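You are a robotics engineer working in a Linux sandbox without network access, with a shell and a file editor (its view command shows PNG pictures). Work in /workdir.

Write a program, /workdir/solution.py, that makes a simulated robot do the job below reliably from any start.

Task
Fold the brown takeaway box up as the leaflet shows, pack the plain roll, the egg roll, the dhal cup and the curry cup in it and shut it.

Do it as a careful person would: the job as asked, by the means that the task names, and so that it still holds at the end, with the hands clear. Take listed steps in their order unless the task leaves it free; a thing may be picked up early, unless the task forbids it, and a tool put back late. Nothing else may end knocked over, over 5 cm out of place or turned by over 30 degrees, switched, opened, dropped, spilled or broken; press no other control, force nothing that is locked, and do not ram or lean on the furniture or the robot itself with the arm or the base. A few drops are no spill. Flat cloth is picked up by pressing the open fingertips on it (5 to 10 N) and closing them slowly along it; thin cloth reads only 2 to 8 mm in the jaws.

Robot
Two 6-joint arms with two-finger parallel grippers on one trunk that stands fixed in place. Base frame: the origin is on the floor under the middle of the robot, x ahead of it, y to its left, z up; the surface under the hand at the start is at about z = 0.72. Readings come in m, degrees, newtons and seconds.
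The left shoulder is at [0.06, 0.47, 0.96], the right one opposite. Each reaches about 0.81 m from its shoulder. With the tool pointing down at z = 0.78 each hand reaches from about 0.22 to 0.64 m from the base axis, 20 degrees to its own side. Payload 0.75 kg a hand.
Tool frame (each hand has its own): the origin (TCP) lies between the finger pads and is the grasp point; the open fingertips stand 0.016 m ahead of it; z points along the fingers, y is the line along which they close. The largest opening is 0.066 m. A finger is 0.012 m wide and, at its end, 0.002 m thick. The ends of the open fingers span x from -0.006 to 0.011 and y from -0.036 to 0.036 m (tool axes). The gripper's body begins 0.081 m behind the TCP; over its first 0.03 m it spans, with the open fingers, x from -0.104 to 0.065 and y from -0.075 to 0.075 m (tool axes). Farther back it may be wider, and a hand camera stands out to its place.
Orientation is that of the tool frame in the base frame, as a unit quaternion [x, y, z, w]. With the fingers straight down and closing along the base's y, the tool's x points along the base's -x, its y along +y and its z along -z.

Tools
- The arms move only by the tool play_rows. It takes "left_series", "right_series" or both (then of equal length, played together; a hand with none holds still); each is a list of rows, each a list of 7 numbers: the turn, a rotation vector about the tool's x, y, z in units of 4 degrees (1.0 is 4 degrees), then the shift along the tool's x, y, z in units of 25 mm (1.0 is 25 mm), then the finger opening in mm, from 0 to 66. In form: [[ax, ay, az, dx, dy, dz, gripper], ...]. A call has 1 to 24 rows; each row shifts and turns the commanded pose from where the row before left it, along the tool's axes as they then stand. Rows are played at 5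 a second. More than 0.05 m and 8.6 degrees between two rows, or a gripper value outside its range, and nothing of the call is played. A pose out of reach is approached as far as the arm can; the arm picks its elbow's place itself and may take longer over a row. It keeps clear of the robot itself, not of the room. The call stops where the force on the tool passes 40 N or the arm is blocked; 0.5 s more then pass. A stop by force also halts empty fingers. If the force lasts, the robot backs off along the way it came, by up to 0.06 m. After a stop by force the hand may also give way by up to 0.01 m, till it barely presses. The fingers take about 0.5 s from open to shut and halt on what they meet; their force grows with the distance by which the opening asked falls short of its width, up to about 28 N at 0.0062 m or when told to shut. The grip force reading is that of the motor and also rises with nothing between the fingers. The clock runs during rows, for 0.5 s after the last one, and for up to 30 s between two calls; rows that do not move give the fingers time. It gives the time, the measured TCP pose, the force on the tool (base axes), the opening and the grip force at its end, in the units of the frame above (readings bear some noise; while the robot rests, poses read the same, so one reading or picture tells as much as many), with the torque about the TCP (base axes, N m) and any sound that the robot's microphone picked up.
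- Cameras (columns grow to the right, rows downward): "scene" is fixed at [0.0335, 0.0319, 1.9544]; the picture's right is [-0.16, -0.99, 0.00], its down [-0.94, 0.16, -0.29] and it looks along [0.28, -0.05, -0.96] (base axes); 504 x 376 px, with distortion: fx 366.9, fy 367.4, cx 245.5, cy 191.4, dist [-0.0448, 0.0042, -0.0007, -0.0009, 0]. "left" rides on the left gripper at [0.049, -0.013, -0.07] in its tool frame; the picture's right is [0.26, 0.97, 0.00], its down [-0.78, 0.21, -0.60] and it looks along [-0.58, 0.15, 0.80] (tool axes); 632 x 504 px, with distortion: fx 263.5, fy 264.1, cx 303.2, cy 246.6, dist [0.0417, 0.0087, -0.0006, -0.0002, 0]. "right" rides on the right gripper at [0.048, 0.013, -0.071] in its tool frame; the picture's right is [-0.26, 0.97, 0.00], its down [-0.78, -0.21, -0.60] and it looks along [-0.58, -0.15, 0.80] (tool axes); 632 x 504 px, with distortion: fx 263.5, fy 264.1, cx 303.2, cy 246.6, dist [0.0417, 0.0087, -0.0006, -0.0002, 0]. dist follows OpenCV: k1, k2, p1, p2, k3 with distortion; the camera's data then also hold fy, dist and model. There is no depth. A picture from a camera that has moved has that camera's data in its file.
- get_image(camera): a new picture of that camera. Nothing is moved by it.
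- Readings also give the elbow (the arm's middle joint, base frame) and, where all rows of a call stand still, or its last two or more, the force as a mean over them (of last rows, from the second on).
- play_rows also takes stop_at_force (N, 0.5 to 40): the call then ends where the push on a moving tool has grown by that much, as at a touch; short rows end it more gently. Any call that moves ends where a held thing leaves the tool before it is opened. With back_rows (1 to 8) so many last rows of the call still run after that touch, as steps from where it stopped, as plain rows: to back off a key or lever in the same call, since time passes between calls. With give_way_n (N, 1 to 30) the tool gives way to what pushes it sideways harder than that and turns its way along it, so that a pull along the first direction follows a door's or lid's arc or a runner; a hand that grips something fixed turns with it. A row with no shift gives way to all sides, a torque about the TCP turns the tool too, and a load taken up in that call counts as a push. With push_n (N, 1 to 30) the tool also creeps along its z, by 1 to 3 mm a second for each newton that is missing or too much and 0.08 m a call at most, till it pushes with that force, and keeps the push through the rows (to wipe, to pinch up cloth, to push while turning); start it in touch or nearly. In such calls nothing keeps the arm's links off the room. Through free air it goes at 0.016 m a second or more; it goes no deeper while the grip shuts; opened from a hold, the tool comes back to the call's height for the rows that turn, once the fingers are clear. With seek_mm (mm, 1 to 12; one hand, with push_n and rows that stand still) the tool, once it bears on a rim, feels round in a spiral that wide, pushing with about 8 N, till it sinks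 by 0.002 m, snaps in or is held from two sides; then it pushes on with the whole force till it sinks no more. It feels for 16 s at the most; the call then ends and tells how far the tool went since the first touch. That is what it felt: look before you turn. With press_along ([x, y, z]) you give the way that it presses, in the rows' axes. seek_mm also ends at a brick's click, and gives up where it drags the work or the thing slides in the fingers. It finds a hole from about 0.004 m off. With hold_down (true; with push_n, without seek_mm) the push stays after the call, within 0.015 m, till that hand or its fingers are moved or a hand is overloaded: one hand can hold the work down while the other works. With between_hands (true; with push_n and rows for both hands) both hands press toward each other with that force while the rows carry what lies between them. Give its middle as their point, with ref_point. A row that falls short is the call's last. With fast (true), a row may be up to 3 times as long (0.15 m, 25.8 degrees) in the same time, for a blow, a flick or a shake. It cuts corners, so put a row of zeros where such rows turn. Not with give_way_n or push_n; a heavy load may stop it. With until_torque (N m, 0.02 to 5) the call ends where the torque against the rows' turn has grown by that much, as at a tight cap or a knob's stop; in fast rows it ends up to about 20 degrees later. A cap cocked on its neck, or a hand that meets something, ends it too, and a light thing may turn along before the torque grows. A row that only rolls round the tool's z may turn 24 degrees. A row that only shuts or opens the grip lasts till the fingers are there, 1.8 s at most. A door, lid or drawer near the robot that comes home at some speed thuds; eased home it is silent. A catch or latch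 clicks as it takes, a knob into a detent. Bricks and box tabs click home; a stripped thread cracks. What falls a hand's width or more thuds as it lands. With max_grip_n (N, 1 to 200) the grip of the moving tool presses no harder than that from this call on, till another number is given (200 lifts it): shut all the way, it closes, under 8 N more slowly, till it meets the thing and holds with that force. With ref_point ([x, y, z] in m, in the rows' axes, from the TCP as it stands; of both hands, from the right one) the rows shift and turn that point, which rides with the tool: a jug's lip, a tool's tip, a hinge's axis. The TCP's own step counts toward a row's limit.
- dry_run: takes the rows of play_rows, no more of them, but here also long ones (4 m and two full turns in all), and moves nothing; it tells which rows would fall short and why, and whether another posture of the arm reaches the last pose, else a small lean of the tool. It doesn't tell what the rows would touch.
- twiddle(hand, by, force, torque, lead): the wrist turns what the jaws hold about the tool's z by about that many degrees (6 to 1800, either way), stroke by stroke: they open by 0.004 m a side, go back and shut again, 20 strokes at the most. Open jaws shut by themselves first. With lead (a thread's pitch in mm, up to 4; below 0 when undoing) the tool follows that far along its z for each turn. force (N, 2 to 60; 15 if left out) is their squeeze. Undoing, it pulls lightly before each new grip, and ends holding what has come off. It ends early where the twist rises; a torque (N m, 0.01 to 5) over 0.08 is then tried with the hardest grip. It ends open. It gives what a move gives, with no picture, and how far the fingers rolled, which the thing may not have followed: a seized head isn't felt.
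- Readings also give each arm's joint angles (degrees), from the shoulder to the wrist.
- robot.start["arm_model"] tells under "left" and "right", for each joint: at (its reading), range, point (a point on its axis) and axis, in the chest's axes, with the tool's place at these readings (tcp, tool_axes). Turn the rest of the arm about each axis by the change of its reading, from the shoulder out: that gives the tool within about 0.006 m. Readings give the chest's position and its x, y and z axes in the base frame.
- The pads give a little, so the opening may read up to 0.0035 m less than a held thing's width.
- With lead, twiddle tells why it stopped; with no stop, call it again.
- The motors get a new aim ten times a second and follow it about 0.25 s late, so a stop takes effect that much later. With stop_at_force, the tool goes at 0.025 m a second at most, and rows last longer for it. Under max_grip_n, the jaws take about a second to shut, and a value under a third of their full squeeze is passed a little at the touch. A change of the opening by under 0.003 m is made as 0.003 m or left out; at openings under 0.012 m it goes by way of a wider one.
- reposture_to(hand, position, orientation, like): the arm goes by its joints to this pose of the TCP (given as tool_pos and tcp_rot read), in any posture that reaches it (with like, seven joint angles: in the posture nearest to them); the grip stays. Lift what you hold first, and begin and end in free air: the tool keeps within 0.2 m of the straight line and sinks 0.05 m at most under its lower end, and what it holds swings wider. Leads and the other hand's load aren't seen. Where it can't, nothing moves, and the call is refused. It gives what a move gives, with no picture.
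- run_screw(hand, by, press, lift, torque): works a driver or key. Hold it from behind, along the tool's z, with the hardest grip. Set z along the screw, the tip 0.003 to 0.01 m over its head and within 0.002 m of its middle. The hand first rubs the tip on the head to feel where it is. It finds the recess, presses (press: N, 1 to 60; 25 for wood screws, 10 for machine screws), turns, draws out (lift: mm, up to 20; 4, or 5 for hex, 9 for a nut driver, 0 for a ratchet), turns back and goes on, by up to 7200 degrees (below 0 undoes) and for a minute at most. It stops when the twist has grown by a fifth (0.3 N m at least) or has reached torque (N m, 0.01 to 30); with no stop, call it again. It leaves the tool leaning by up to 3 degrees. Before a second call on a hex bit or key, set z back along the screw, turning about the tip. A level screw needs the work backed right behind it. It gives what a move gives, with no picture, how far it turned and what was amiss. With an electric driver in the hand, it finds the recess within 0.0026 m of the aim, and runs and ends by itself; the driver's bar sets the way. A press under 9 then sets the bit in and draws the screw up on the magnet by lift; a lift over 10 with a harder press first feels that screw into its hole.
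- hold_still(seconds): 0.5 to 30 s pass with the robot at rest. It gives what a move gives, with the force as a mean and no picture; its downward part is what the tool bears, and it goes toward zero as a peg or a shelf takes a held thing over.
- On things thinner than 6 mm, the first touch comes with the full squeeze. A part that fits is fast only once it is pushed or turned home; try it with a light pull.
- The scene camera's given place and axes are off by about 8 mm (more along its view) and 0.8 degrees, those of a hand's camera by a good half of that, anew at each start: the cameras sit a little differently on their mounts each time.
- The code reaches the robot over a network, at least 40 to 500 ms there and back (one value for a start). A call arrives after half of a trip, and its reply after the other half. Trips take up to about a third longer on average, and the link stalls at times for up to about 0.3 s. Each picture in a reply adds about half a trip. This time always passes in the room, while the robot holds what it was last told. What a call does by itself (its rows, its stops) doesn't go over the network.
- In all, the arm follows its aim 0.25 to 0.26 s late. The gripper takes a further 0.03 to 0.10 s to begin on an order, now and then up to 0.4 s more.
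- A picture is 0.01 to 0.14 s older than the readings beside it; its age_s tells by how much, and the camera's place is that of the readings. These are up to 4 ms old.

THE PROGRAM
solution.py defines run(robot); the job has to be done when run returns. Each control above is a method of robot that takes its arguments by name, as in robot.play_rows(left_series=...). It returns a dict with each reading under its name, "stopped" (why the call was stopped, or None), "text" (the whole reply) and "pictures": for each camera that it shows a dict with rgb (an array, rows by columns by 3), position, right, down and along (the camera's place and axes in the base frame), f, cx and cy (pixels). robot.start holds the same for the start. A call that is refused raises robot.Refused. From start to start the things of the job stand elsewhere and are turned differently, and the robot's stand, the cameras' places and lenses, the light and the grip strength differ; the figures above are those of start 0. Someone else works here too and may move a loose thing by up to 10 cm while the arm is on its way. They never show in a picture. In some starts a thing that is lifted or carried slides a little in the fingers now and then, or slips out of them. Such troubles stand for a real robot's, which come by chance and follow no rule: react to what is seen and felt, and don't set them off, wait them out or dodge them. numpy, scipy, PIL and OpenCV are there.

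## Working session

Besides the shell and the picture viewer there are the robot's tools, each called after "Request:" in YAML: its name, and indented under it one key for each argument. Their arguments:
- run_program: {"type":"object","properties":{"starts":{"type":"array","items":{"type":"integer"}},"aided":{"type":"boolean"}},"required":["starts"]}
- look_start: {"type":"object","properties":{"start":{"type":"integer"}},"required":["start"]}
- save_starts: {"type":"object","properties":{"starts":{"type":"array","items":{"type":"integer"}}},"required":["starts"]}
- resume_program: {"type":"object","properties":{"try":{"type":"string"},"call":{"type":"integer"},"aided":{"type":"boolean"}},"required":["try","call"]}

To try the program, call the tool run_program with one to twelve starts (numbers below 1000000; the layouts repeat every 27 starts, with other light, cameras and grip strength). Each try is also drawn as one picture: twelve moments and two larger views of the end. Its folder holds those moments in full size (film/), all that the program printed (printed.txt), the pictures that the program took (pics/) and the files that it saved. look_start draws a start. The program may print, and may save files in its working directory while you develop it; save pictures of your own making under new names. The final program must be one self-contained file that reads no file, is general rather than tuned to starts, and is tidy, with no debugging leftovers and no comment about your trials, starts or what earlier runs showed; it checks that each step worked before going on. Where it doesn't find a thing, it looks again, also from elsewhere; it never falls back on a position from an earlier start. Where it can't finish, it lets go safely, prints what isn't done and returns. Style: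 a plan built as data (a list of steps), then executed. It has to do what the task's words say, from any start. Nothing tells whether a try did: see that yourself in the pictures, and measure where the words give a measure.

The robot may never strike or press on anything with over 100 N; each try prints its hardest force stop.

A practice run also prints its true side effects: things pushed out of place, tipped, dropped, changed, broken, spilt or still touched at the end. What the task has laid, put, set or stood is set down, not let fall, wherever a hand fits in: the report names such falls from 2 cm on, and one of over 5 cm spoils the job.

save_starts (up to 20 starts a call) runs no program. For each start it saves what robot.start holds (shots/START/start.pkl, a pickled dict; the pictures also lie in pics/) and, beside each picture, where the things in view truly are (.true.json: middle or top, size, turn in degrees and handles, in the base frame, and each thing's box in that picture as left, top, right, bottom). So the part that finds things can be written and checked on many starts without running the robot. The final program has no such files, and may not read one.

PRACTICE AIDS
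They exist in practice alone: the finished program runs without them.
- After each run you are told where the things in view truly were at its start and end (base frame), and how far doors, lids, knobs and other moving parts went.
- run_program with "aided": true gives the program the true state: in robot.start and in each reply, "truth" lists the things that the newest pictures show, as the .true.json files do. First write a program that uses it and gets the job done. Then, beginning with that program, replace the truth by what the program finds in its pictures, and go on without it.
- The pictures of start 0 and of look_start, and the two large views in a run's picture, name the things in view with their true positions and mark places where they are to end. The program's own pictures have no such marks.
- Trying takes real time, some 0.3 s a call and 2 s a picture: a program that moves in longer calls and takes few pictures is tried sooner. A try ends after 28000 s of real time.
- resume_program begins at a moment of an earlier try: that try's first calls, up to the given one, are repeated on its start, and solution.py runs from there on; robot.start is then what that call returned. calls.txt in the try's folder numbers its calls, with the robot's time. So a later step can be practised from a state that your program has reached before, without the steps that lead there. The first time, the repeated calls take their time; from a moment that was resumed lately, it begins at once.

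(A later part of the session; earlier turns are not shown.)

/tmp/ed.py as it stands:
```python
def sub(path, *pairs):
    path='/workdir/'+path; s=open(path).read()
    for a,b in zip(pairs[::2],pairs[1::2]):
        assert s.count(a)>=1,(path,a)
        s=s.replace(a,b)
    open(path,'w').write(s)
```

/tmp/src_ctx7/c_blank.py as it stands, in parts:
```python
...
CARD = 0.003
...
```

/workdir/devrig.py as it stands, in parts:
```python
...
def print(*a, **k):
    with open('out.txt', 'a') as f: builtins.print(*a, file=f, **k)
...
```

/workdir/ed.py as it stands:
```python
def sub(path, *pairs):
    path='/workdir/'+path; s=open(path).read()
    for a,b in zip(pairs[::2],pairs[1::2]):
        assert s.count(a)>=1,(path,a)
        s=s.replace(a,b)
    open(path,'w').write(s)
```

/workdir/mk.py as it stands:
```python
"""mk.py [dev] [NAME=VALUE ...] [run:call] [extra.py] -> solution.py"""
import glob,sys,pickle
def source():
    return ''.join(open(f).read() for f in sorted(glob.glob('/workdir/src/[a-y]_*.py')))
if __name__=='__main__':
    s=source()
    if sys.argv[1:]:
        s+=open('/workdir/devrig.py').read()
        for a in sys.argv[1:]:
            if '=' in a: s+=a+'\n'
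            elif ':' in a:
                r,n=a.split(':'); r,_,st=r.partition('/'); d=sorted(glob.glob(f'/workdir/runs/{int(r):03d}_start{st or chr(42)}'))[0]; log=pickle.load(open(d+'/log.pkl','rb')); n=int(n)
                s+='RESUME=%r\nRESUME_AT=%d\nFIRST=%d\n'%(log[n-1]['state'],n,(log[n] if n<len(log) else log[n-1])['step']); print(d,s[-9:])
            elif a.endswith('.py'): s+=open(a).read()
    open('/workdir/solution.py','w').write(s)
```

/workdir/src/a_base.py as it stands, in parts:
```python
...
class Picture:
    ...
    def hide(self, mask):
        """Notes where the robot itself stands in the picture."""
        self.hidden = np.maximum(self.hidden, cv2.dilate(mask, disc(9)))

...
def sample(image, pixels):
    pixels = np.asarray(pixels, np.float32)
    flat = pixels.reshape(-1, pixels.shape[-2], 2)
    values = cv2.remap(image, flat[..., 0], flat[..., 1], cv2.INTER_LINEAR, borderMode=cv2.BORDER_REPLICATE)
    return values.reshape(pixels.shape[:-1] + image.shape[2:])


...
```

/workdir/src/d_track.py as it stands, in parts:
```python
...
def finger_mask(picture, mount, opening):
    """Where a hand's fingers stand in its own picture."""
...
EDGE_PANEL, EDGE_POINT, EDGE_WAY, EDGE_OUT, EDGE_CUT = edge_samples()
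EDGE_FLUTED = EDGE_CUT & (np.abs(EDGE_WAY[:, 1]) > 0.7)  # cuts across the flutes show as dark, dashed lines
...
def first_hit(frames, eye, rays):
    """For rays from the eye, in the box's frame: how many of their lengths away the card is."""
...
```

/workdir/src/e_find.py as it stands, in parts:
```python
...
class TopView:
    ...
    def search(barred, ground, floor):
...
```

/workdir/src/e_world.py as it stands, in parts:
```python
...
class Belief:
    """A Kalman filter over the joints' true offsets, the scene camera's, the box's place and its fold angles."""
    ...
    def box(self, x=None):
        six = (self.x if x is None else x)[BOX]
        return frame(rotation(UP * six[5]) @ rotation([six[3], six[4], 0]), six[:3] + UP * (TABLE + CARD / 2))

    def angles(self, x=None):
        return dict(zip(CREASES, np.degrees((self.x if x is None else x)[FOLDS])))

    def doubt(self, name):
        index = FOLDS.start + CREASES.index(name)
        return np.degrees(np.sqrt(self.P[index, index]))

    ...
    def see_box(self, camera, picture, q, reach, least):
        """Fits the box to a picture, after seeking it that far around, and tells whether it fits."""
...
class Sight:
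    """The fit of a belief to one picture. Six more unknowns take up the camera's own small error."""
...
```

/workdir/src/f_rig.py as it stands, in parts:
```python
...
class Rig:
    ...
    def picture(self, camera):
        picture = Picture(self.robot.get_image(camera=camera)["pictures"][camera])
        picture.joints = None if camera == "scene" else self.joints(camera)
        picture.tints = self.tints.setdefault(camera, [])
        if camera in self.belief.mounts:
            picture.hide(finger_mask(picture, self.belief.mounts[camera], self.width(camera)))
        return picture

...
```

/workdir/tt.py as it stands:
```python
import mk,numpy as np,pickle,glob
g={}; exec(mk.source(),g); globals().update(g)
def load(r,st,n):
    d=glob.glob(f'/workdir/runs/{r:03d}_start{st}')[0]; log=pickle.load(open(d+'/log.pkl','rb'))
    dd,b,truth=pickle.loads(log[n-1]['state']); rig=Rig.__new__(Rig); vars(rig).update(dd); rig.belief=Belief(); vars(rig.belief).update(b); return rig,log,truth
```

```bash
cd /workdir && sed -n 112,150p src/d_track.py; cat bench.py b2.sh; cat runs/078_*/out.txt | grep LOOK | python3 -c "
import sys,re,numpy as np
m=[(float(re.search(r' m(\S+)',l).group(1)),'BAD' in l) for l in sys.stdin]; a=np.array(m); print(len(a),a[:,1].mean(),np.percentile(a[:,0],(5,10,25,50,75)))"
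```

```text
    return np.einsum("nij,nj->ni", F[:, :3, :3], vectors) + weight * F[:, :3, 3]


class Outline:
    """Where the edges of the box are to show in a picture: against the background, or as fluted cuts."""

    def __init__(self, picture, view, frames, among):
        index = np.flatnonzero(among)
        panel, eye = EDGE_PANEL[index], inverse(view)[:3, 3]
        middle = posed(frames, panel, EDGE_POINT[index])
        way, out = posed(frames, panel, EDGE_WAY[index], 0), posed(frames, panel, EDGE_OUT[index], 0)
        distance = np.linalg.norm(middle - eye, axis=1)
        aside = unit(np.cross(way, middle - eye))
        aside *= np.where((aside * out).sum(axis=1) < 0, -1, 1)[:, None]
        facing = (out * (eye - middle)).sum(axis=1) / distance
        fluted = EDGE_FLUTED[index] & (facing * CARD * picture.f[0] / distance > 1.8) & (out[:, 2] > 0.3)
        fluted &= first_hit(frames, eye, middle + out * 0.002 - eye) > 1
        face = np.sign((np.cross(out, way) * aside).sum(axis=1)) * ~fluted
        flat = EDGE_POINT[index] + UP * (face * CARD / 2)[:, None]
        points = posed(frames, panel, flat)
        clear = np.isinf(first_hit(frames, eye, points + aside * (distance * 0.006 + 0.0012 * ~EDGE_CUT[index])[:, None] - eye))
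        at = picture.project(apply(view, points))
        along = (picture.project(apply(view, points + way * 1e-4)) - at) * 10 + 1e-9  # pixels for a millimetre
        across = unit(along)[:, ::-1] * (1, -1)
        across *= np.sign(((picture.project(apply(view, points + aside * 1e-4)) - at) * across).sum(axis=1))[:, None]
        use = (fluted | clear) & (apply(view, points)[:, 2] > 0.03) & picture.inside(at, 4)
        use &= sample(picture.hidden, at[None])[0] < 0.01
        self.picture, self.index, self.flat, self.fluted = picture, index[use], flat[use], fluted[use]
        self.at, self.along, self.across = at[use], along[use], across[use]

    def evidence(self, steps):
        """How clearly each edge shows that many pixels outward of its place; 1 is clear."""
        picture, line = self.picture, self.at[:, None] + self.across[:, None] * steps[:, None]
        ridge = np.mean([sample(picture.flutes, line + self.along[:, None] * mm) for mm in (-3, -1.5, 0, 1.5, 3)], axis=0)
        step = sample(picture.warmth, line - self.across[:, None] * 1.5) - sample(picture.warmth, line + self.across[:, None] * 1.5)
        shown = (sample(picture.hidden, line) < 0.01) & picture.inside(line)
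        return np.where(self.fluted[:, None], ridge / 0.25, step / 0.08) * shown
"""bench.py part parts lo hi runs... : refits logged looks that had moved creases"""
import sys,copy,time,os
os.environ['OMP_NUM_THREADS']='1'
from tt import *
cv2.setNumThreads(1)
part,parts,lo,hi=map(int,sys.argv[1:5]); N=dict(all=0,bad=0,unseen=0,wrong=0,pose=0); t0=time.time()
for d in [d for r in sys.argv[5:] for d in sorted(glob.glob(f'runs/{int(r):03d}_*'))][part::parts]:
    log=pickle.load(open(d+'/log.pkl','rb')); out=[]; off=None
    for n,e in enumerate(log):
        if e['kind']!='pic' or not e['fits'] or e['cam']!='left': continue
        dd,b,tr=pickle.loads(e['state']); before,moved,reach=e['fits'][0]; c=e['cam']; tb=tr['brown takeaway box']
        if not moved or not lo<=e['step']<=hi:
            off=b['x'][18:20]-tb['centre'][:2]; continue
        w=Belief(); vars(w).update(copy.deepcopy(before)); p=Picture(e['pic']); p.hide(finger_mask(p,w.mounts[c],dd['reading'][c+'_width']))
        for k in moved:
            if 'side' in k and any('ear' in j for j in moved) and e['step']>5: w.expect(k,w.angles()[k],7)
        ok=any(w.see_box(c,p,e['q'],r,0.55 if reach>.05 else 0.7) for r in ((reach,) if reach else (0,.04))); N['all']+=1; tag=f"{n+1}{'o'*(reach>0)}"
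        if not ok: N['bad']+=1; out.append(tag+'B'); continue
        for k in moved:
            t=tr.get('brown takeaway box '+k,{}).get('now',np.nan); a=w.angles()[k]; s=''.join(x[0] for x in k.split()).upper()
            if w.doubt(k)>4: N['unseen']+=1; out.append(f'{tag}?{s}')
            elif abs(a-t)>6: N['wrong']+=1; out.append(f'{tag}!{s}{a:.0f}({t:.0f})')
        err=np.linalg.norm(w.box()[:2,3]-tb['centre'][:2]-off)
        if err>.006: N['pose']+=1; out.append(f'{tag}P{1000*err:.0f}')
    print(d[5:],*out,flush=True)
print(N,'%.0fs'%(time.time()-t0))
python3 bench.py 0 2 "$@" > /tmp/b0.txt 2>&1 & python3 bench.py 1 2 "$@" > /tmp/b1.txt 2>&1; wait; cat /tmp/b0.txt /tmp/b1.txt
1714 0.17327887981330223 [0.63  0.67  0.75  0.845 0.95 ]
```

```bash
cd /workdir && cat > bm.py <<'EOF'
"""bm.py part parts stride runs : refits all first looks; prints match statistics for right and wrong fits"""
import sys,copy,time,os
os.environ['OMP_NUM_THREADS']='1'
from tt import *
cv2.setNumThreads(1)
part,parts,stride=map(int,sys.argv[1:4]); R=[]; f=Sight.fit; last={}
for d in [d for r in sys.argv[4:] for d in sorted(glob.glob(f'runs/{int(r):03d}_*'))][part::parts]:
    log=pickle.load(open(d+'/log.pkl','rb'))
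    for n,e in list(enumerate(log))[::stride]:
        if e['kind']!='pic' or not e['fits'] or e['cam']=='scene' or e['step']<1 or 'carry' in e['tag']: continue
        dd,b,tr=pickle.loads(e['state']); before,moved,reach=e['fits'][0]; c=e['cam']; tb=tr['brown takeaway box']
        w=Belief(); vars(w).update(copy.deepcopy(before)); p=Picture(e['pic']); p.hide(finger_mask(p,w.mounts[c],dd['reading'][c+'_width']))
        got=[]
        def fit(s,*a):
            m=f(s,*a)
            if a[0][-1]==3: got.append(m)
            return m
        Sight.fit=fit; w.see_box(c,p,e['q'],reach,0); Sight.fit=f
        wrong=[k for k in moved if w.doubt(k)<4 and abs(w.angles()[k]-tr.get('brown takeaway box '+k,{}).get('now',np.nan))>8]
        R.append((d[5:],n+1,max(got),reach>0,len(wrong),np.linalg.norm(w.box()[:2,3]-tb['centre'][:2]),sum(w.doubt(k)>4 for k in moved)))
pickle.dump(R,open(f'/tmp/bm{part}.pkl','wb'))
EOF
cat > bm.sh <<'EOF'
python3 bm.py 0 2 "$@" & python3 bm.py 1 2 "$@"; wait
python3 - <<'PY'
import pickle,numpy as np
R=sum([pickle.load(open(f'/tmp/bm{k}.pkl','rb')) for k in (0,1)],[])
for far in (False,True):
    A=[r for r in R if r[3]==far]; G=[r[2] for r in A if not r[4] and r[5]<.018]; B=[r for r in A if r[4] or r[5]>=.018]
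    print('far' if far else 'near',len(A),'good',np.percentile(G,(2,5,10,25,50)).round(2),'unseen',sum(r[6] for r in A),'wrong',len(B),*[f"{r[0][9:]}:{r[1]}={r[2]:.2f}{'P'*int(r[5]>.018)}" for r in sorted(B,key=lambda r:-r[2])[:12]])
PY
EOF
time bash bm.sh 3 78
cp src/d_track.py /tmp/d_track.old
cat > a_.py <<'EOF'
from ed import sub
sub('src/d_track.py','''        facing = (out * (eye - middle)).sum(axis=1) / distance
        fluted = EDGE_FLUTED[index] & (facing * CARD * picture.f[0] / distance > 1.8) & (out[:, 2] > 0.3)
''','''        thickness = (out * (eye - middle)).sum(axis=1) * CARD * picture.f[0] / distance ** 2  # of the cut, in pixels
        fluted = EDGE_FLUTED[index] & (thickness > 1.8) & (out[:, 2] > 0.3)
''','''        clear = np.isinf(first_hit(frames, eye, points + aside * (distance * 0.006 + 0.0012 * ~EDGE_CUT[index])[:, None] - eye))
''','''        beside = distance * 0.006 + 0.0012 * ~EDGE_CUT[index] + CARD / 2 * fluted
        clear = np.isinf(first_hit(frames, eye, points + aside * beside[:, None] - eye))
''','''        self.at, self.along, self.across = at[use], along[use], across[use]
''','''        self.at, self.along, self.across = at[use], along[use], across[use]
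        self.rim, self.clear = (thickness / 2 * fluted)[use], (clear & ~(fluted & (thickness > 5)))[use]
''','''        step = sample(picture.warmth, line - self.across[:, None] * 1.5) - sample(picture.warmth, line + self.across[:, None] * 1.5)
''','''        inner, outer = [sample(picture.warmth, line + (self.across * (self.rim + side)[:, None])[:, None]) for side in (-1.5, 1.5)]
''','''        return np.where(self.fluted[:, None], ridge / 0.25, step / 0.08) * shown''','''        return np.maximum(ridge / 0.25 * self.fluted[:, None], (inner - outer) / 0.08 * self.clear[:, None]) * shown''')
EOF
python3 a_.py; time bash bm.sh 3 78
```

```text
near 342 good [0.67 0.72 0.75 0.82 0.9 ] unseen 130 wrong 22 31:379=0.96 31:439=0.96 35:397=0.88 36:694=0.86 35:445=0.85 39:856=0.82 33:442=0.82 48:469=0.82 36:457=0.82 43:550=0.82 33:472=0.82 38:415=0.81
far 80 good [0.57 0.58 0.61 0.64 0.71] unseen 47 wrong 24 31:349=0.84 31:409=0.83 38:559=0.76 38:589=0.76 33:454=0.72 43:526=0.72 38:634=0.72 33:424=0.70 43:496=0.70 43:445=0.69 39:532=0.69 48:451=0.69
Still running in the background as job /tmp/bash_jobs.1000/8c3b2a025a47 (pid 12311).
real	5m33.624s
user	8m43.295s
sys	0m1.717s
```

```bash
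cd /workdir; cat /tmp/bash_jobs.1000/8c3b2a025a47/stdout /tmp/bash_jobs.1000/8c3b2a025a47/stderr; cat /tmp/bash_jobs.1000/8c3b2a025a47/rc; diff /tmp/d_track.old src/d_track.py | wc -l; pgrep -fa bm.py
```

```text
near 342 good [0.67 0.72 0.75 0.82 0.9 ] unseen 130 wrong 22 31:379=0.96 31:439=0.96 35:397=0.88 36:694=0.86 35:445=0.85 39:856=0.82 33:442=0.82 48:469=0.82 36:457=0.82 43:550=0.82 33:472=0.82 38:415=0.81
far 80 good [0.57 0.58 0.61 0.64 0.71] unseen 47 wrong 24 31:349=0.84 31:409=0.83 38:559=0.76 38:589=0.76 33:454=0.72 43:526=0.72 38:634=0.72 33:424=0.70 43:496=0.70 43:445=0.69 39:532=0.69 48:451=0.69
near 342 good [0.71 0.73 0.77 0.83 0.92] unseen 129 wrong 20 31:439=0.98 31:379=0.97 35:397=0.88 38:742=0.86 36:694=0.86 35:445=0.85 43:550=0.84 38:415=0.82 33:442=0.82 48:469=0.82 43:484=0.82 36:457=0.82
far 80 good [0.69 0.71 0.73 0.78 0.83] unseen 44 wrong 23 31:349=0.96 31:409=0.94 38:589=0.88 38:559=0.87 43:526=0.86 43:496=0.86 43:445=0.83 33:424=0.82 33:454=0.82 39:568=0.82 38:529=0.82 48:451=0.82

real	5m33.624s
user	8m43.295s
sys	0m1.717s

real	5m25.094s
user	8m26.719s
sys	0m1.798s
0
21
```

```bash
cd /workdir && cat runs/078_*/out.txt | grep LOOK | grep -oE "[A-Za-z]+=-?[0-9]+\(-?[0-9]+\)\?" | sed -E 's/=.*//' | sort | uniq -c | tr '\n' ' '; echo; python3 sm.py 78/46 s17-17 'touch_down|travel|leave|draw \||fold_flap' | cut -c1-130 | tail -22; python3 sm.py 78/36 s17-17 'touch_down|travel|leave|draw \||fold_flap|work' | cut -c1-130 | tail -8
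```

```text
      2 BW      11 FW      20 IW     246 LBE      33 LF       4 LFE      13 LLW       1 LS     229 RBE       3 RFE      61 RLW       2 RS      18 WT       3 lid 
#416 LOOK l m0.67 at 409,195,6 err -4,5,-0.3 RLW=41(38)
#416 LOOK l m0.83 at 410,196,6 err -3,6,-0.5
#419 work<draw l 88,227,6 e0,-3,0 F2,0,11 w4.8/3 | RLW=113
#421 work<draw l 102,227,4 e0,-3,0 F-4,1,9 w30.2/0 | RLW=65
#424 LOOK l m0.81 BAD at 410,195,6 err -3,6,-0.1 RLW=65(65)
#426 LOOK l m0.69 at 409,194,6 err -4,5,-0.0 RLW=67(65)
#426 LOOK l m0.82 at 409,195,6 err -4,6,-0.2
#429 work<draw l 60,227,9 e2,-3,0 F2,0,22 w14.6/0 | RLW=21
#431 work<draw l 77,228,5 e1,-3,0 F-4,0,9 w44.8/1 | RLW=4
#434 LOOK l m0.79 BAD at 409,201,6 err -4,6,-0.7 RLW=28(21)
#436 LOOK l m0.68 at 410,199,6 err -3,4,-0.8 RLW=55(21)
#436 LOOK l m0.68 BAD at 409,200,6 err -4,5,-0.7
#439 work<draw l 60,226,7 e0,-4,-1 F2,1,23 w8.4/0 | box=411,194,8 RLW=19
#441 work<draw l 77,228,5 e0,-2,0 F-4,1,10 w41.2/0 | RLW=0
#444 LOOK l m0.83 BAD at 407,200,8 err -3,6,-0.0 RLW=27(19)
#446 LOOK l m0.55 BAD at 408,198,8 err -2,4,-0.2 RLW=85(19)
#446 LOOK l m0.55 BAD at 408,198,8 err -2,4,-0.2 RLW=85(19)
fold the right lid wing up: the box does not show as it should
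#447 let_go<recover l -33,43,220 e-1,0,0 F1,0,-3 w65.8/0 |
#448 let_go<recover r -165,-759,253 e-3,1,-1 F-1,0,-1 w65.8/0 |
#450 LOOK s m0.92 at 407,194,8 err -3,0,0.2 RLW=97(19)?
== 17 fold the right lid wing up (after #450, 1455s)
#438 LOOK l m0.70 at 427,250,8 err 2,-2,0.1 RLW=33(30)
#438 LOOK l m0.75 at 427,252,8 err 2,0,0.1
#447 LOOK l m0.79 BAD at 426,252,8 err 2,0,0.1 RLW=55(55)
#449 LOOK l m0.71 at 426,251,8 err 2,-1,0.3 RLW=56(55)
#449 LOOK l m0.80 at 426,252,8 err 2,0,0.1
#457 LOOK l m0.82 BAD at 425,257,8 err 2,-1,-0.3 RLW=31(19)
#459 LOOK l m0.59 at 425,257,7 err 2,-1,-0.6 RLW=92(19)?
#459 LOOK l m0.68 BAD at 426,258,8 err 3,0,-0.4 RLW=76(19)
```

```bash
cd /workdir && python3 sm.py 78/28 s1-1 'travel|leave|draw \||fold_flap' | cut -c1-130 | head -64
```

```text
== 1 fold a side up (after #36, 87s)
#38 LOOK l m0.78 at 390,240,34 err 0,2,-0.0
#39 touch_down<land l 124,0,9 e0,0,0 F-5,5,3 w65.9/0 |
#40 touch_down<land l 124,0,1 e1,0,0 F-4,5,18 w65.9/0 |
#41 work<stroke l 120,0,0 e0,0,0 F6,-3,21 w58.2/10 |
#42 work<stroke l 119,0,0 e-1,0,0 F9,-4,18 w58.2/9 |
#43 work<stroke l 106,1,8 e-14,1,-2 F5,-2,22 w39.1/0 | box=385,232,36
#44 work<stroke l 119,1,1 e-5,1,0 F-6,7,24 w65.9/0 |
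#46 LOOK l m0.79 BAD at 385,234,36 err 0,2,0.8 RS=-0(0)
#48 LOOK l m0.88 at 383,237,36 err -2,5,1.1 RS=-1(0)
#48 LOOK l m0.79 at 384,235,36 err -1,3,0.9
#49 touch_down<land l 122,-1,7 e0,0,-1 F-4,4,4 w65.9/0 |
#50 touch_down<land l 124,-1,0 e1,-1,0 F1,-4,17 w65.9/0 |
#51 work<stroke l 120,0,0 e0,0,0 F5,-5,22 w58.0/6 |
#52 work<stroke l 120,0,0 e-1,0,0 F9,-6,17 w58.0/7 |
#53 work<stroke l 96,1,18 e-13,1,-7 F1,2,23 w38.0/0 | box=376,226,37
#54 work<stroke l 116,1,14 e-6,1,0 F-3,5,11 w65.5/0 |
#56 LOOK l m0.81 BAD at 375,231,37 err 0,4,0.7 RS=0(0)
#58 LOOK l m0.87 at 374,230,37 err -1,3,0.9 RS=0(0)
#58 LOOK l m0.82 at 375,230,37 err 0,3,0.9
#59 touch_down<land l 123,1,8 e0,0,0 F-3,4,3 w65.9/0 |
#60 touch_down<land l 125,-1,1 e2,-1,0 F-2,2,17 w65.9/0 |
#61 work<stroke l 120,0,0 e0,0,0 F5,-5,22 w57.1/9 |
#62 work<stroke l 120,-1,1 e-1,-1,0 F7,-5,20 w57.1/9 |
#63 work<stroke l 113,2,9 e-6,2,-1 F8,-4,21 w53.8/12 | box=370,222,38 RS=18
#64 work<stroke l 120,0,2 e-6,0,0 F-7,6,26 w65.9/0 | box=368,222,38 RS=3
#66 LOOK l m0.81 BAD at 368,224,38 err 0,2,0.7 RS=3(3)
#68 LOOK l m0.83 at 365,225,38 err -3,3,1.0 RS=3(3)
#68 LOOK l m0.82 at 366,225,38 err -2,3,0.9
#69 touch_down<land l 122,-1,7 e0,0,-1 F-3,5,2 w65.9/0 |
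#70 touch_down<land l 123,0,0 e0,0,0 F-2,0,17 w65.9/0 |
#71 work<stroke l 120,0,0 e0,0,0 F4,-6,21 w59.0/8 |
#72 work<stroke l 120,0,0 e0,0,0 F7,-6,17 w59.0/8 |
#73 work<stroke l 103,1,24 e-5,1,-2 F6,4,27 w49.3/12 | box=360,215,40 RS=57
#74 work<stroke l 120,2,14 e-2,2,0 F0,0,11 w65.1/0 | RS=26
#76 LOOK l m0.90 at 357,221,39 err -2,4,-0.0 RS=27(26)
#77 touch_down<land l 121,2,8 e0,0,0 F0,2,2 w63.0/0 |
#78 touch_down<land l 120,-4,1 e-1,-4,0 F-1,3,15 w63.0/0 |
#79 work<stroke l 115,-3,0 e-2,-3,0 F4,-5,20 w53.3/8 |
#80 work<stroke l 115,-4,1 e-3,-4,0 F7,-7,16 w53.3/9 |
#81 work<stroke l 102,0,17 e-8,0,-3 F5,-1,25 w39.3/11 | box=351,212,39 RS=78
#82 work<stroke l 119,1,11 e-4,1,0 F-2,2,9 w65.7/0 | RS=39
#84 LOOK l m0.64 BAD at 349,218,39 err -1,5,0.2 RS=39(39)
#86 LOOK l m0.79 at 349,216,39 err -1,3,0.5 RS=38(39)
#86 LOOK l m0.66 BAD at 349,217,39 err -1,4,0.4
#87 touch_down<land l 120,-1,10 e0,0,0 F-2,5,4 w54.4/0 | box=351,211,726,38,2 RS=11
#88 touch_down<land l 119,-2,2 e1,-2,1 F1,0,19 w54.2/0 | box=349,210,37 RS=0
#89 work<draw l 97,1,4 e3,1,1 F5,-1,13 w0.8/0 | box=349,212,38 RS=14
#91 work<draw l 107,1,2 e-1,1,1 F-3,6,12 w33.4/0 | box=345,210,37 RS=0
#94 LOOK l m0.87 at 344,212,38 err -1,2,-0.2 RS=14(14)
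#95 touch_down<land l 121,0,9 e0,0,0 F-4,5,3 w65.9/0 |
#96 touch_down<land l 123,0,1 e0,0,1 F-3,4,20 w65.9/0 |
#97 work<stroke l 118,-1,1 e-1,-1,1 F6,-4,19 w58.0/10 |
#98 work<stroke l 118,0,1 e-1,0,1 F7,-5,14 w58.0/9 |
#99 work<stroke l 100,0,24 e-7,0,-1 F1,8,25 w46.8/11 | box=337,203,39 RS=71
#100 work<stroke l 117,1,15 e-3,1,1 F-1,2,10 w65.3/0 | RS=31
#102 LOOK l m0.72 BAD at 336,208,38 err 0,4,0.2 RS=32(31)
#104 LOOK l m0.82 at 335,208,38 err -1,4,0.3 RS=29(31)
#104 LOOK l m0.74 at 335,208,38 err -1,4,0.4
#105 touch_down<land l 121,0,8 e0,0,0 F-3,5,2 w59.8/0 |
#106 touch_down<land l 119,-1,1 e-1,-1,1 F-3,5,20 w60.3/1 |
#107 work<stroke l 108,0,1 e-8,0,1 F0,1,23 w37.6/4 | RS=50
#108 work<stroke l 106,-1,1 e-6,-1,0 F5,-5,15 w34.9/1 | RS=54
#109 work<stroke l 100,-1,15 e-5,-1,0 F3,5,26 w32.3/0 | RS=99
```

```bash
cd /workdir && for s in 35 43 41; do python3 sm.py 78/$s s19-20 'touch_down|travel|leave|draw \||fold_flap|work' | cut -c1-110 | sed -E 's/ at [-0-9,]+ err [-0-9,.]+//; s/ LOOK l//' | tr '\n' ';' | cut -c1-1300; echo; done
```

```text
== 19 fold the left lid wing up (after #514, 1821s);#517 m0.93 RLW=117(95);#525 m0.96 RLW=117(95) LLW=6(6);#533 m0.90 RLW=117(95) LLW=29(30);#541 m0.98 RLW=117(95) LLW=51(52);#549 m0.93 RLW=117(95)? LLW=65(66);#557 m0.90 RLW=123(95) LLW=99(96);== 20 fold the lid flap up (after #557, 1981s);#559 m0.81 RLW=123(95);#567 m0.79 BAD RLW=123(95) LF=4(4);#569 m0.62 RBE=78(79)? LBE=85(85)? LF=4(4);#569 m0.80 RBE=78(79)? LBE=85(85)?;#578 m0.84 BAD RBE=78(79) LBE=85(85) RLW=118(95) LF=30(29);#580 m0.61 RBE=78(79)? LBE=85(85)? LF=29(29);#580 m0.84 RBE=78(79)? LBE=85(85)?;#589 m0.83 BAD RBE=78(79) LBE=85(85) RLW=117(95) LF=54(53);#591 m0.58 RBE=78(79)? LBE=85(85)? LF=49(53);#591 m0.81 RBE=78(79)? LBE=85(85)?;

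== 19 fold the left lid wing up (after #606, 2103s);#608 m0.96 RBE=87(78) RLW=115(88);#616 m1.00 RBE=87(78) RLW=115(88) LLW=3(5);#624 m0.98 RBE=87(78) RLW=115(88) LLW=34(36);#632 m1.00 RBE=87(78) RLW=115(88) LLW=53(54);#640 m1.00 RBE=87(78)? RLW=115(88)? LLW=64(66);#648 m0.88 RBE=87(78)? RLW=115(88)? LLW=95(96);== 20 fold the lid flap up (after #648, 2247s);#650 m0.83 RBE=87(78)? RLW=114(88)?;#658 m0.79 BAD RBE=87(78) RLW=112(88) LF=3(3);#660 m0.65 RBE=87(78)? LBE=91(87)? RLW=114(88)? LF=7(3);#660 m0.78 RBE=87(78)? LBE=91(87)? RLW=114(88)?;#669 m0.80 BAD RBE=87(78) LBE=91(87) RLW=112(88) LF=28(28);#671 m0.69 RBE=87(78)? LBE=91(87)? RLW=90(88) LF=27(28);#671 m0.98 RBE=87(78)? LBE=91(87)?;#680 m0.96 RBE=87(78)? LBE=91(87)? LF=34(34);#688 m0.96 RBE=87(78)? LBE=91(87)? LF=55(55);

== 19 fold the left lid wing up (after #530, 1704s);#532 m1.00;#540 m1.00 LLW=5(7);#548 m0.98 LLW=29(30);#556 m1.00 LLW=52(52);#564 m1.00 RBE=77(77)? LLW=67(67);#572 m0.96 RBE=77(77)? LBE=85(86)? LLW=93(94);== 20 fold the lid flap up (after #572, 1852s);#574 m0.98 RBE=77(77)? LBE=85(86)?;#582 m0.96 RBE=77(77)? LBE=85(86)? LF=4(4);#590 m0.98 RBE=77(77)? LBE=85(86)? LF=29(29);#598 m1.00 RBE=77(77)? LBE=85(86)? LF=53(52);
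```

```bash
cd /workdir && python3 sm.py 78/31 s14-14 'travel|let_go' | cut -c1-170 | sed -n '1,8p;18,62p'
```

```text
== 14 fold the wall top and the inner wall over (after #295, 1005s)
#297 LOOK l m0.95 at 414,201,0 err 8,-3,-0.5
#299 LOOK r m0.73 at 413,202,0 err 7,-2,-0.7 FW=40(40)?
#300 sweep_front<roll_over r -66,-205,111 e0,0,0 F0,1,2 w0.0/25 |
#301 LOOK r m0.97 at 411,202,-0 err 5,-2,-1.1 FW=40(40)
#302 touch_down<land l -109,8,15 e1,-1,0 F-3,1,3 w39.9/0 |
#303 touch_down<land l -109,10,4 e3,0,0 F-1,1,16 w39.9/0 |
#304 work<pinch_upright l -98,10,4 e-3,0,1 F-7,2,18 w2.3/33 | LS=92
#314 sweep<sweep_front r -73,-65,76 e-5,6,3 F-2,-9,7 w0.0/25 | WT=30
#315 sweep<sweep_front r -73,-63,75 e-5,5,4 F-2,-9,8 w0.0/25 | RFE=95 WT=35
#316 sweep<sweep_front r -73,-61,73 e-5,5,3 F-2,-9,9 w0.0/26 | WT=42
#317 sweep<sweep_front r -73,-60,72 e-5,5,4 F0,-8,12 w0.0/25 | IW=13 RFE=97 WT=45
#318 sweep<sweep_front r -73,-58,69 e-5,3,2 F-3,-9,11 w0.0/25 | IW=16 WT=54
#319 sweep<sweep_front r -72,-57,64 e-4,1,-1 F-2,-9,12 w0.0/25 | RFE=99 RS=85 WT=67
#320 sweep<sweep_front r -72,-56,64 e-4,2,-1 F-1,-6,10 w0.0/26 |
#321 work<release_upright l -105,11,4 e0,1,0 F4,-1,-3 w23.9/0 | box=408,202,0 WT=70
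#322 leave<release_upright l -106,11,90 e0,1,1 F0,0,-3 w23.9/0 |
#323 squeeze_front<roll_over l 27,-39,105 e-3,1,-1 F-5,0,1 w29.6/0 |
#324 LOOK l m0.89 at 409,203,-0 err 1,0,-0.4 LS=83(92) RFE=84(98) LFE=86(90) WT=67(71)? IW=14(14)?
#325 work<squeeze_front l 27,-60,78 e-1,0,0 F-3,2,2 w29.6/0 | WT=72
#326 work<squeeze_front l 30,-62,69 e0,-2,3 F-5,2,4 w29.6/0 |
#327 squeeze_front<roll_over l 30,-61,65 e0,-1,-1 F0,-2,7 w28.9/0 r -70,-57,86 e-4,2,-3 F5,9,-4 w0.0/25 | IW=19 RFE=97 RS=87 WT=76
#328 squeeze_front<roll_over r -64,-165,254 e0,0,-1 F4,7,-1 w0.0/25 | box=408,204,0
#329 work<squeeze_front l 30,-65,42 e0,8,-8 F-6,7,5 w50.2/0 | box=406,207,0 FW=89 IW=15 LS=89 RFE=91 WT=87
#330 work<squeeze_front l 29,-58,28 e0,1,-2 F1,-2,5 w47.1/0 | FW=90 IW=20 LFE=92 RS=90 WT=98
#331 work<<lambda> l 29,-60,29 e0,1,-1 F4,-3,-2 w47.5/2 | box=407,204,0 IW=18
#332 work<<lambda> l 31,-68,37 e1,-3,2 F6,-7,-2 w47.1/1 | box=409,199,0 FW=87 IW=15 LFE=89 WT=95
#333 work<squeeze_front l 30,-68,31 e0,-5,9 F3,-5,4 w38.0/1 | box=408,201,0 IW=28 WT=97
#334 work<squeeze_front l 33,-72,27 e3,-5,13 F3,-5,2 w31.2/2 | box=410,202,0 IW=46
#335 work<squeeze_front l 36,-74,22 e0,0,0 F1,-1,2 w28.5/2 | box=412,201,1 IW=55 >> row 3 : the held thing left the tool
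#336 work<squeeze_front l 35,-74,22 e5,-6,14 F-5,4,5 w28.5/2 |
#337 work<squeeze_front l 36,-78,22 e6,0,12 F-5,7,14 w8.4/30 | box=411,204,722,1,1 FW=90 IW=108 RS=88 WT=72
#338 work<squeeze_front l 36,-79,21 e0,0,0 F1,-1,2 w9.1/33 | IW=100 WT=80 >> heard: click, click >> row 4 : the force on the tool passed its limit at 44 N (the readings a
fold the wall top and the inner wall over: a move was stopped: row 4 : the force on the tool passed its limit at 44 N (the readings are from after the stop)
#345 LOOK s m0.99 at 416,201,-0 err 5,-3,-0.1 FW=85(90) WT=16(80)? IW=69(99)?
== 14 fold the wall top and the inner wall over (after #345, 1149s)
#347 LOOK l m0.83 BAD at 418,203,0 err 7,-1,0.1 RFE=81(90) LFE=83(90) FW=89(90) WT=22(80) IW=69(99)
#349 LOOK l m0.83 at 418,203,0 err 7,-1,0.0 RFE=80(90) LFE=82(90) FW=89(90) WT=23(80) IW=69(99)
#349 LOOK l m0.84 at 417,203,0 err 6,-1,0.0 RFE=80(90) LFE=81(90) WT=24(80) IW=67(99)
#351 LOOK l m0.78 at 419,203,-0 err 8,-1,-0.3 RFE=80(90) LFE=81(90) WT=25(80) IW=67(99)
#354 LOOK r m0.83 at 417,201,-0 err 6,-3,-0.5 LFE=82(90) FW=90(90) WT=25(80) IW=66(99)
#355 sweep_front<roll_over r -64,-88,140 e1,-2,-1 F4,9,-2 w0.0/26 |
#356 LOOK r m0.83 at 417,202,-0 err 6,-2,-0.5 LFE=82(90) WT=25(80) IW=66(99)
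#357 touch_down<land l -109,10,13 e1,0,0 F-2,2,4 w39.9/0 |
#358 touch_down<land l -109,9,7 e2,-1,3 F-2,3,24 w39.1/0 |
#359 work<pinch_upright l -97,9,7 e-2,-2,3 F-9,5,18 w2.7/33 | LS=92
#360 sweep_front<roll_over r -68,-73,111 e0,-2,2 F-3,-7,2 w0.0/26 |
#361 sweep_front<roll_over r -67,-44,82 e0,0,0 F-4,-8,1 w0.0/26 |
#362 sweep_front<roll_over r -67,-65,68 e1,-2,-3 F5,9,-4 w0.0/26 |
#363 sweep<sweep_front r -69,-67,55 e-1,-4,-8 F-2,-3,6 w0.0/26 |
#364 sweep<sweep_front r -68,-67,55 e0,-4,-7 F-5,-7,5 w0.0/25 |
#365 sweep<sweep_front r -68,-66,55 e0,-3,-8 F0,1,2 w0.0/25 |
#366 sweep<sweep_front r -69,-66,55 e-1,-3,-8 F5,11,-2 w0.0/26 |
```

```bash
cd /workdir && for s in 36 39; do grep -B4 -A1 -m1 "^fold the wall top" runs/078_start$s/out.txt | cut -c1-175; done; echo; grep -B7 "^fold the wall top and the inner wall over: the inner" runs/078_start39/out.txt | cut -c1-175;  echo; for s in 39 41 48; do grep -B4 -m1 "^fold the back wall up:" runs/078_start$s/out.txt | cut -c1-175; done; python3 sm.py 78/43 s22-22 | cut -c1-150
```

```text
#313 LOOK r m0.90 at 407,203,-0 err 2,0,-0.4
#314 touch_down<land l -110,9,14 e0,0,0 F-4,1,5 w40.1/0 |
#315 touch_down<land l -111,10,4 e1,-1,-1 F-4,4,16 w39.8/0 |
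#316 work<pinch_upright l -98,9,4 e0,0,0 F1,-1,0 w3.4/2 | LS=92 >> stopped in row 6 (left hand): the force on the tool passed its limit at 40 N (the readings are from after th
fold the wall top and the inner wall over: a move was stopped: stopped in row 6 (left hand): the force on the tool passed its limit at 40 N (the readings are from after the st
#317 let_go<recover l -100,9,5 e-2,0,1 F0,-1,-1 w15.3/0 | box=407,202,1 LS=82
#289 LOOK r m0.92 at 414,204,1 err 3,-1,-0.5 RFE=81(84)
#290 touch_down<land l -109,8,15 e1,-1,0 F-3,2,3 w39.5/0 |
#291 touch_down<land l -111,11,4 e1,1,0 F0,-2,13 w39.9/1 |
#292 work<pinch_upright l -101,12,4 e0,0,0 F-1,1,2 w2.4/20 | box=408,206,1 LS=92 >> stopped in row 6 (left hand): the force on the tool passed its limit at 40 N (the readings 
fold the wall top and the inner wall over: a move was stopped: stopped in row 6 (left hand): the force on the tool passed its limit at 40 N (the readings are from after the st
#293 let_go<recover l -102,11,5 e-1,-1,1 F2,-2,-1 w14.3/0 | box=412,205,1 LS=81

#330 LOOK l m0.71 at 412,204,1 err -2,-1,-0.2 LS=80(92) RFE=82(95) LFE=86(90) WT=72(77)? IW=15(23)?
#331 work<squeeze_front l 26,-62,79 e-1,-1,0 F-3,2,2 w30.4/0 | LS=88 WT=79
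#332 work<squeeze_front l 33,-57,65 e3,3,-1 F-4,3,2 w30.4/0 |
#333 squeeze_front<roll_over l 33,-52,57 e3,8,-9 F-3,0,3 w30.1/0 r -72,-54,81 e-8,3,-8 F3,6,-4 w0.0/26 | IW=20 RS=89 WT=86
#334 squeeze_front<roll_over r -67,-161,254 e-3,2,-1 F5,6,0 w0.0/26 |
#335 work<squeeze_front l 28,-81,54 e-2,-8,4 F-5,1,15 w50.0/0 | box=409,201,0 FW=69 LFE=87 RFE=87
#336 work<squeeze_front l 29,-81,53 e-1,-17,18 F-4,-3,28 w47.6/2 |
fold the wall top and the inner wall over: the inner wall does not go down

#675 LOOK l m0.81 at 417,208,1 err 0,-7,-0.3 RBE=76(77)? LBE=87(84)?
#676 tilt_back l 0,-79,23 e0,0,0 F0,1,2 w34.7/0 |
#677 tilt_back l 1,-79,14 e1,-1,0 F-1,0,4 w8.4/34 | box=417,213,1
#678 tilt_back l 3,53,187 e0,0,0 F2,-2,-3 w8.4/33 | box=419,260,829,0,85 BW=62 IW=108 LBE=87 lid=22 RBE=87 WT=72 >> stopped in row 23 (left hand): the force on the tool passed
fold the back wall up: a move was stopped: stopped in row 23 (left hand): the force on the tool passed its limit at 40 N (the readings are from after the stop); the commanded 
#611 LOOK l m0.62 at 414,243,0 err -12,-2,0.3 RBE=77(77)? LBE=85(86)?
#612 tilt_back l 1,-80,25 e0,-1,0 F0,0,1 w35.0/0 |
#613 tilt_back l 3,-79,18 e3,0,4 F0,-1,11 w8.3/33 |
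#614 tilt_back l 6,49,185 e0,0,0 F5,0,-3 w8.5/33 | box=430,289,823,-1,82 BW=60 IW=108 RBE=87 WT=73 >> stopped in row 23 (left hand): the force on the tool passed its limit at 
fold the back wall up: a move was stopped: stopped in row 23 (left hand): the force on the tool passed its limit at 40 N (the readings are from after the stop); the commanded 
#674 LOOK l m0.76 at 412,289,0 err -7,4,1.4 RBE=77(77)? LBE=86(86)?
#675 tilt_back l 0,-77,24 e0,0,0 F1,-2,2 w35.0/0 |
#676 tilt_back l 1,-78,17 e1,0,3 F-7,6,10 w8.4/33 | box=421,285,-1
#677 tilt_back l 3,49,181 e0,0,0 F4,0,-4 w8.4/33 | box=426,326,822,-3,85 BW=67 IW=105 RBE=88 WT=75 >> stopped in row 22 (left hand): the force on the tool passed its limit at 
fold the back wall up: a move was stopped: stopped in row 22 (left hand): the force on the tool passed its limit at 40 N (the readings are from after the stop); the commanded 
== 22 fold the back wall up (after #699, 2450s)
#700 travel<tilt_back l -1,-79,80 e0,0,-1 F-2,3,1 w34.6/0 |
#701 LOOK l m0.78 at 413,211,1 err 3,-7,-1.4 RBE=87(78)? LBE=91(87)?
#702 tilt_back l -1,-79,24 e0,0,0 F0,0,2 w34.6/0 |
#703 tilt_back l 0,-80,18 e0,-2,4 F-1,1,8 w8.3/33 | box=411,215,2 WT=82
#704 tilt_back l 3,80,164 e3,0,5 F-5,0,7 w8.3/33 | box=412,288,803,1,86 BW=86 IW=101 RBE=89 WT=79
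#705 tilt_back |
#706 tilt_back l 0,-78,14 e0,0,0 F-5,5,1 w29.6/0 | box=411,215,2 BW=36 IW=99 RBE=84
#707 tilt_back l 0,-78,14 e0,0,0 F-4,5,2 w29.6/0 |
#708 tilt_back l -1,-77,100 e-1,1,1 F-1,0,-4 w29.6/0 |
#709 travel<tilt_back l -68,18,195 e0,1,1 F4,-4,-1 w65.6/0 | lid=9
#710 LOOK l m0.78 BAD at 413,209,0 err 2,-6,-1.9 RBE=100(84) LBE=85(87) BW=33(36) lid=11(9)
#711 travel<tilt_back l -39,48,223 e0,0,-1 F-6,3,-1 w65.6/0 |
#712 LOOK l m0.64 at 413,208,-0 err 2,-7,-2.0 RBE=87(84)? LBE=91(87)? BW=36(36) lid=9(9)
#712 LOOK l m0.79 at 413,208,0 err 2,-7,-1.9 RBE=87(84)? LBE=91(87)?
```

```bash
cd /workdir && cat > a_.py <<'EOF'
from tt import *
for d in sorted(glob.glob('runs/07[678]_*')):
    log=pickle.load(open(d+'/log.pkl','rb'))
    for n,e in enumerate(log,1):
        if e['kind']=='play_rows' and e['tag']=='tilt_back' and len(e['kw']['left_series'])>=22 and e['kw']['left_series'][-1][6]==0 and log[n-2]['kw'].get('max_grip_n'):
            r=e['r']; tr=pickle.loads(log[n-2]['state'])[2]; t2=pickle.loads(e['state'])[2]; A=lambda t,k:round(t.get('brown takeaway box '+k,{}).get('now',-99))
            print(d[5:],n,len(e['kw']['left_series']),'STOP' if r['stopped'] else '    ',np.round(r['left_joint angles']).astype(int),np.round(r['left_force']).astype(int),np.round(r['left_wrist_torque'],1),'ears',A(tr,'right back ear'),A(tr,'left back ear'),'wings',A(tr,'right lid wing'),A(tr,'left lid wing'),'BW',A(t2,'back wall'),'dt %.1f'%(r['t']-log[n-2]['r']['t']))
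EOF
python3 a_.py; python3 - <<'EOF'
import pickle
log=pickle.load(open('/workdir/runs/078_start41/log.pkl','rb')); print(log[613]['r']['text'][:700]); print(log[613]['r']['stopped'])
EOF
python3 sm.py 78/39 c300-329 'travel|let_go|touch_down' | cut -c1-150
```

```text
076_start13 442 23      [-14  44   0 100  78  98 -52] [-4 -1  6] [0.1 0.  0.2] ears 77 86 wings 95 96 BW 87 dt 5.4
076_start17 467 23      [ -6  39   0 116  81  93 -63] [-4  0  5] [0.3 0.  0.1] ears 90 86 wings 94 96 BW 82 dt 5.2
076_start2 437 23      [-13  38   0 116  83  92 -61] [-3 -1  5] [0.2 0.  0.2] ears 77 85 wings 94 96 BW 86 dt 5.4
076_start21 443 22      [-17  39   0 112  72  94 -65] [-3 -2  6] [0.3 0.2 0. ] ears 78 88 wings 97 93 BW 82 dt 5.2
076_start25 469 23      [ -5  40   0 114  85  92 -61] [-3  0  8] [ 0.2  0.2 -0.2] ears 90 86 wings 95 96 BW 84 dt 5.5
076_start5 456 23      [-20  39   0 111  73 100 -66] [-2 -3  7] [ 0.4  0.2 -0. ] ears 77 85 wings 95 96 BW 49 dt 5.5
077_start0 483 23      [-19  40   0 112  74  97 -64] [-3  0 10] [ 0.4  0.2 -0.2] ears 88 86 wings 93 97 BW 83 dt 5.5
077_start10 478 23      [ -4  39   0 112  81  93 -61] [-2 -6 20] [1.6 0.3 0. ] ears 78 86 wings 96 96 BW 27 dt 5.3
077_start13 478 23 STOP [-11  40   0 100  78  97 -49] [2 3 7] [1.2 0.3 0.2] ears 60 84 wings 93 97 BW 7 dt 5.4
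077_start13 487 23 STOP [-15  40   0  94  76  97 -46] [2 4 6] [1.2 0.4 0.1] ears 60 84 wings 93 97 BW 7 dt 5.4
077_start22 446 23      [ -5  38   0 117  87  89 -64] [-4  0  6] [0.2 0.2 0.1] ears 78 82 wings 95 97 BW 84 dt 5.5
077_start7 491 23      [ -5  38   0 116  85  91 -64] [-4  1  7] [0.4 0.1 0.1] ears 89 86 wings 96 97 BW 82 dt 5.2
078_start33 629 23      [ -7  38   0 115  90  92 -65] [-4 -1  6] [ 0.3 -0.   0.1] ears 88 87 wings 92 98 BW 82 dt 5.6
078_start35 610 23      [ -7  39   0 115  80  90 -62] [-3 -1  6] [0.3 0.1 0. ] ears 79 85 wings 95 96 BW 82 dt 5.6
078_start36 553 23      [-14  39   0 115  76  96 -63] [-4 -1  6] [ 0.2 -0.2  0.1] ears 79 88 wings 20 96 BW 85 dt 5.4
078_start38 736 23      [-13  39   0 114  79  95 -62] [-3 -1  5] [0.1 0.2 0.2] ears 78 87 wings 94 96 BW 86 dt 5.2
078_start39 678 23 STOP [ -1  33   0 117  85  88 -61] [ 2 -2 -3] [ 0.1 -0.  -0.1] ears 77 84 wings 19 96 BW 62 dt 5.3
078_start39 688 23      [ -2  39   0 112  84  92 -61] [-4  1  5] [ 0.4  0.3 -0.2] ears 80 84 wings 19 96 BW 82 dt 5.3
078_start41 614 23 STOP [ -6  32   0 116  82  86 -61] [ 5  0 -3] [ 0.2  0.  -0.1] ears 77 86 wings 94 94 BW 60 dt 5.2
078_start41 624 23      [ -8  40   0 110  80  91 -61] [-5  0  6] [ 0.4  0.3 -0.1] ears 79 86 wings 94 94 BW 83 dt 5.4
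078_start43 704 23      [ -8  38   0 117  87  93 -60] [-4  0  7] [ 0.4 -0.1  0.2] ears 78 87 wings 88 96 BW 86 dt 5.5
078_start46 548 23      [ -9  38   0 117  87  91 -67] [-4  1  6] [ 0.4  0.2 -0.1] ears 89 87 wings 19 96 BW 82 dt 5.2
078_start48 677 22 STOP [-11  35   0 114  73  92 -62] [ 4  0 -4] [ 0.1 -0.  -0.1] ears 77 86 wings 20 96 BW 67 dt 5.5
078_start48 687 22      [-11  41   0 107  71  95 -61] [-5 -1  5] [0.3 0.2 0. ] ears 81 86 wings 20 96 BW 83 dt 5.2
t: 1451.4
left_tool_pos: [0.4298, 0.311, 0.8974]
left_tcp_rot: [0.007, 0.755, -0.656, 0.019]
left_force: [4.7, -0.1, -3.2]
left_wrist_torque: [0.15, 0.01, -0.11]
left_width: 0.0085
left_gripper_force: 33.0
left_joint angles: [-6.0, 32.5, 0.0, 115.9, 81.6, 85.8, -60.7]
left_elbow: [0.2699, 0.4918, 1.1809]
right_tool_pos: [0.34, -0.5697, 0.9964]
right_tcp_rot: [-0.009, 0.999, 0.029, 0.018]
right_force: [0.2, 0.2, -0.4]
right_wrist_torque: [0.03, 0.01, 0.03]
right_width: 0.066
right_gripper_force: 0.0
right_joint angles: [-22.2, -10.7, 0.0, 114.2, 3.9, 75.9, -24.1]
right_elbow: [0.0629, -0.4709, 1.266]
left joints allow a turn about the tool's z of: [110.0, -230.0]
chest position: [0.0001, -0.0
stopped in row 23 (left hand): the force on the tool passed its limit at 40 N (the readings are from after the stop); the commanded pose is now the measured one
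#301 LOOK s m0.98 at 416,203,1 err 3,-4,-0.3
== 14 fold the wall top and the inner wall over (after #301, 1000s)
#303 LOOK l m0.96 at 416,204,1 err 3,-3,-0.3 RFE=80(84) FW=34(38)
#305 LOOK r m0.96 at 416,204,1 err 3,-3,-0.3 RFE=80(84) FW=37(38)
#306 sweep_front<roll_over r -63,-208,108 e1,-1,0 F1,1,2 w0.0/26 |
#307 LOOK r m0.96 at 416,204,1 err 3,-3,-0.5 RFE=80(84)
#310 work<pinch_upright l -98,11,4 e-3,0,1 F-7,6,22 w2.4/23 | LS=92
#311 sweep_front<roll_over r -68,-199,71 e0,-1,-1 F-3,-5,2 w0.0/26 |
#312 sweep_front<roll_over r -68,-170,44 e0,0,0 F-2,-4,3 w0.0/26 |
#313 sweep_front<roll_over r -67,-150,37 e1,-1,-1 F-5,-6,3 w0.0/26 | FW=44
#314 sweep<sweep_front r -69,-117,68 e-1,3,3 F-4,-8,1 w0.0/26 | FW=68 IW=2 WT=2
#315 sweep<sweep_front r -66,-84,76 e2,-1,0 F-5,-12,3 w0.0/26 | FW=90 IW=7 RFE=91 WT=10
#316 sweep<sweep_front r -67,-77,79 e1,4,4 F-4,-13,5 w0.0/26 | IW=11 WT=17
#317 sweep<sweep_front r -67,-74,78 e1,4,3 F-2,-14,4 w0.0/26 | WT=22
#318 sweep<sweep_front r -67,-72,77 e1,3,2 F-1,-11,3 w0.0/26 | RFE=93 WT=27
#319 sweep<sweep_front r -67,-70,75 e1,3,1 F-3,-15,8 w0.0/26 | RS=80 WT=32
#320 sweep<sweep_front r -67,-68,73 e1,2,0 F-2,-13,9 w0.0/26 | RFE=96 WT=40
#321 sweep<sweep_front r -68,-66,71 e0,2,0 F0,-7,9 w0.0/26 | WT=48
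#322 sweep<sweep_front r -66,-65,72 e2,1,2 F-4,-14,12 w0.0/26 | RFE=98 WT=51
#323 sweep<sweep_front r -67,-63,68 e1,1,0 F1,-9,13 w0.0/26 | RS=84 WT=64
#324 sweep<sweep_front r -67,-62,66 e1,-2,-1 F-5,-16,15 w0.0/26 | IW=14 WT=68
#325 sweep<sweep_front r -69,-56,64 e-1,1,0 F-3,-5,12 w0.0/26 | IW=20
#326 sweep<sweep_front r -80,-50,63 e-12,7,-2 F-1,-2,9 w0.0/26 | IW=24 RS=86 WT=71
#327 work<release_upright l -104,10,5 e1,0,1 F4,-2,-5 w24.5/0 | box=416,204,0 WT=73
#328 leave<release_upright l -105,10,91 e1,-1,2 F0,-1,-4 w24.1/0 | box=414,205,1
#329 squeeze_front<roll_over l 29,-39,103 e-1,1,-3 F-6,2,1 w30.4/0 | FW=88 RFE=95 WT=77
```

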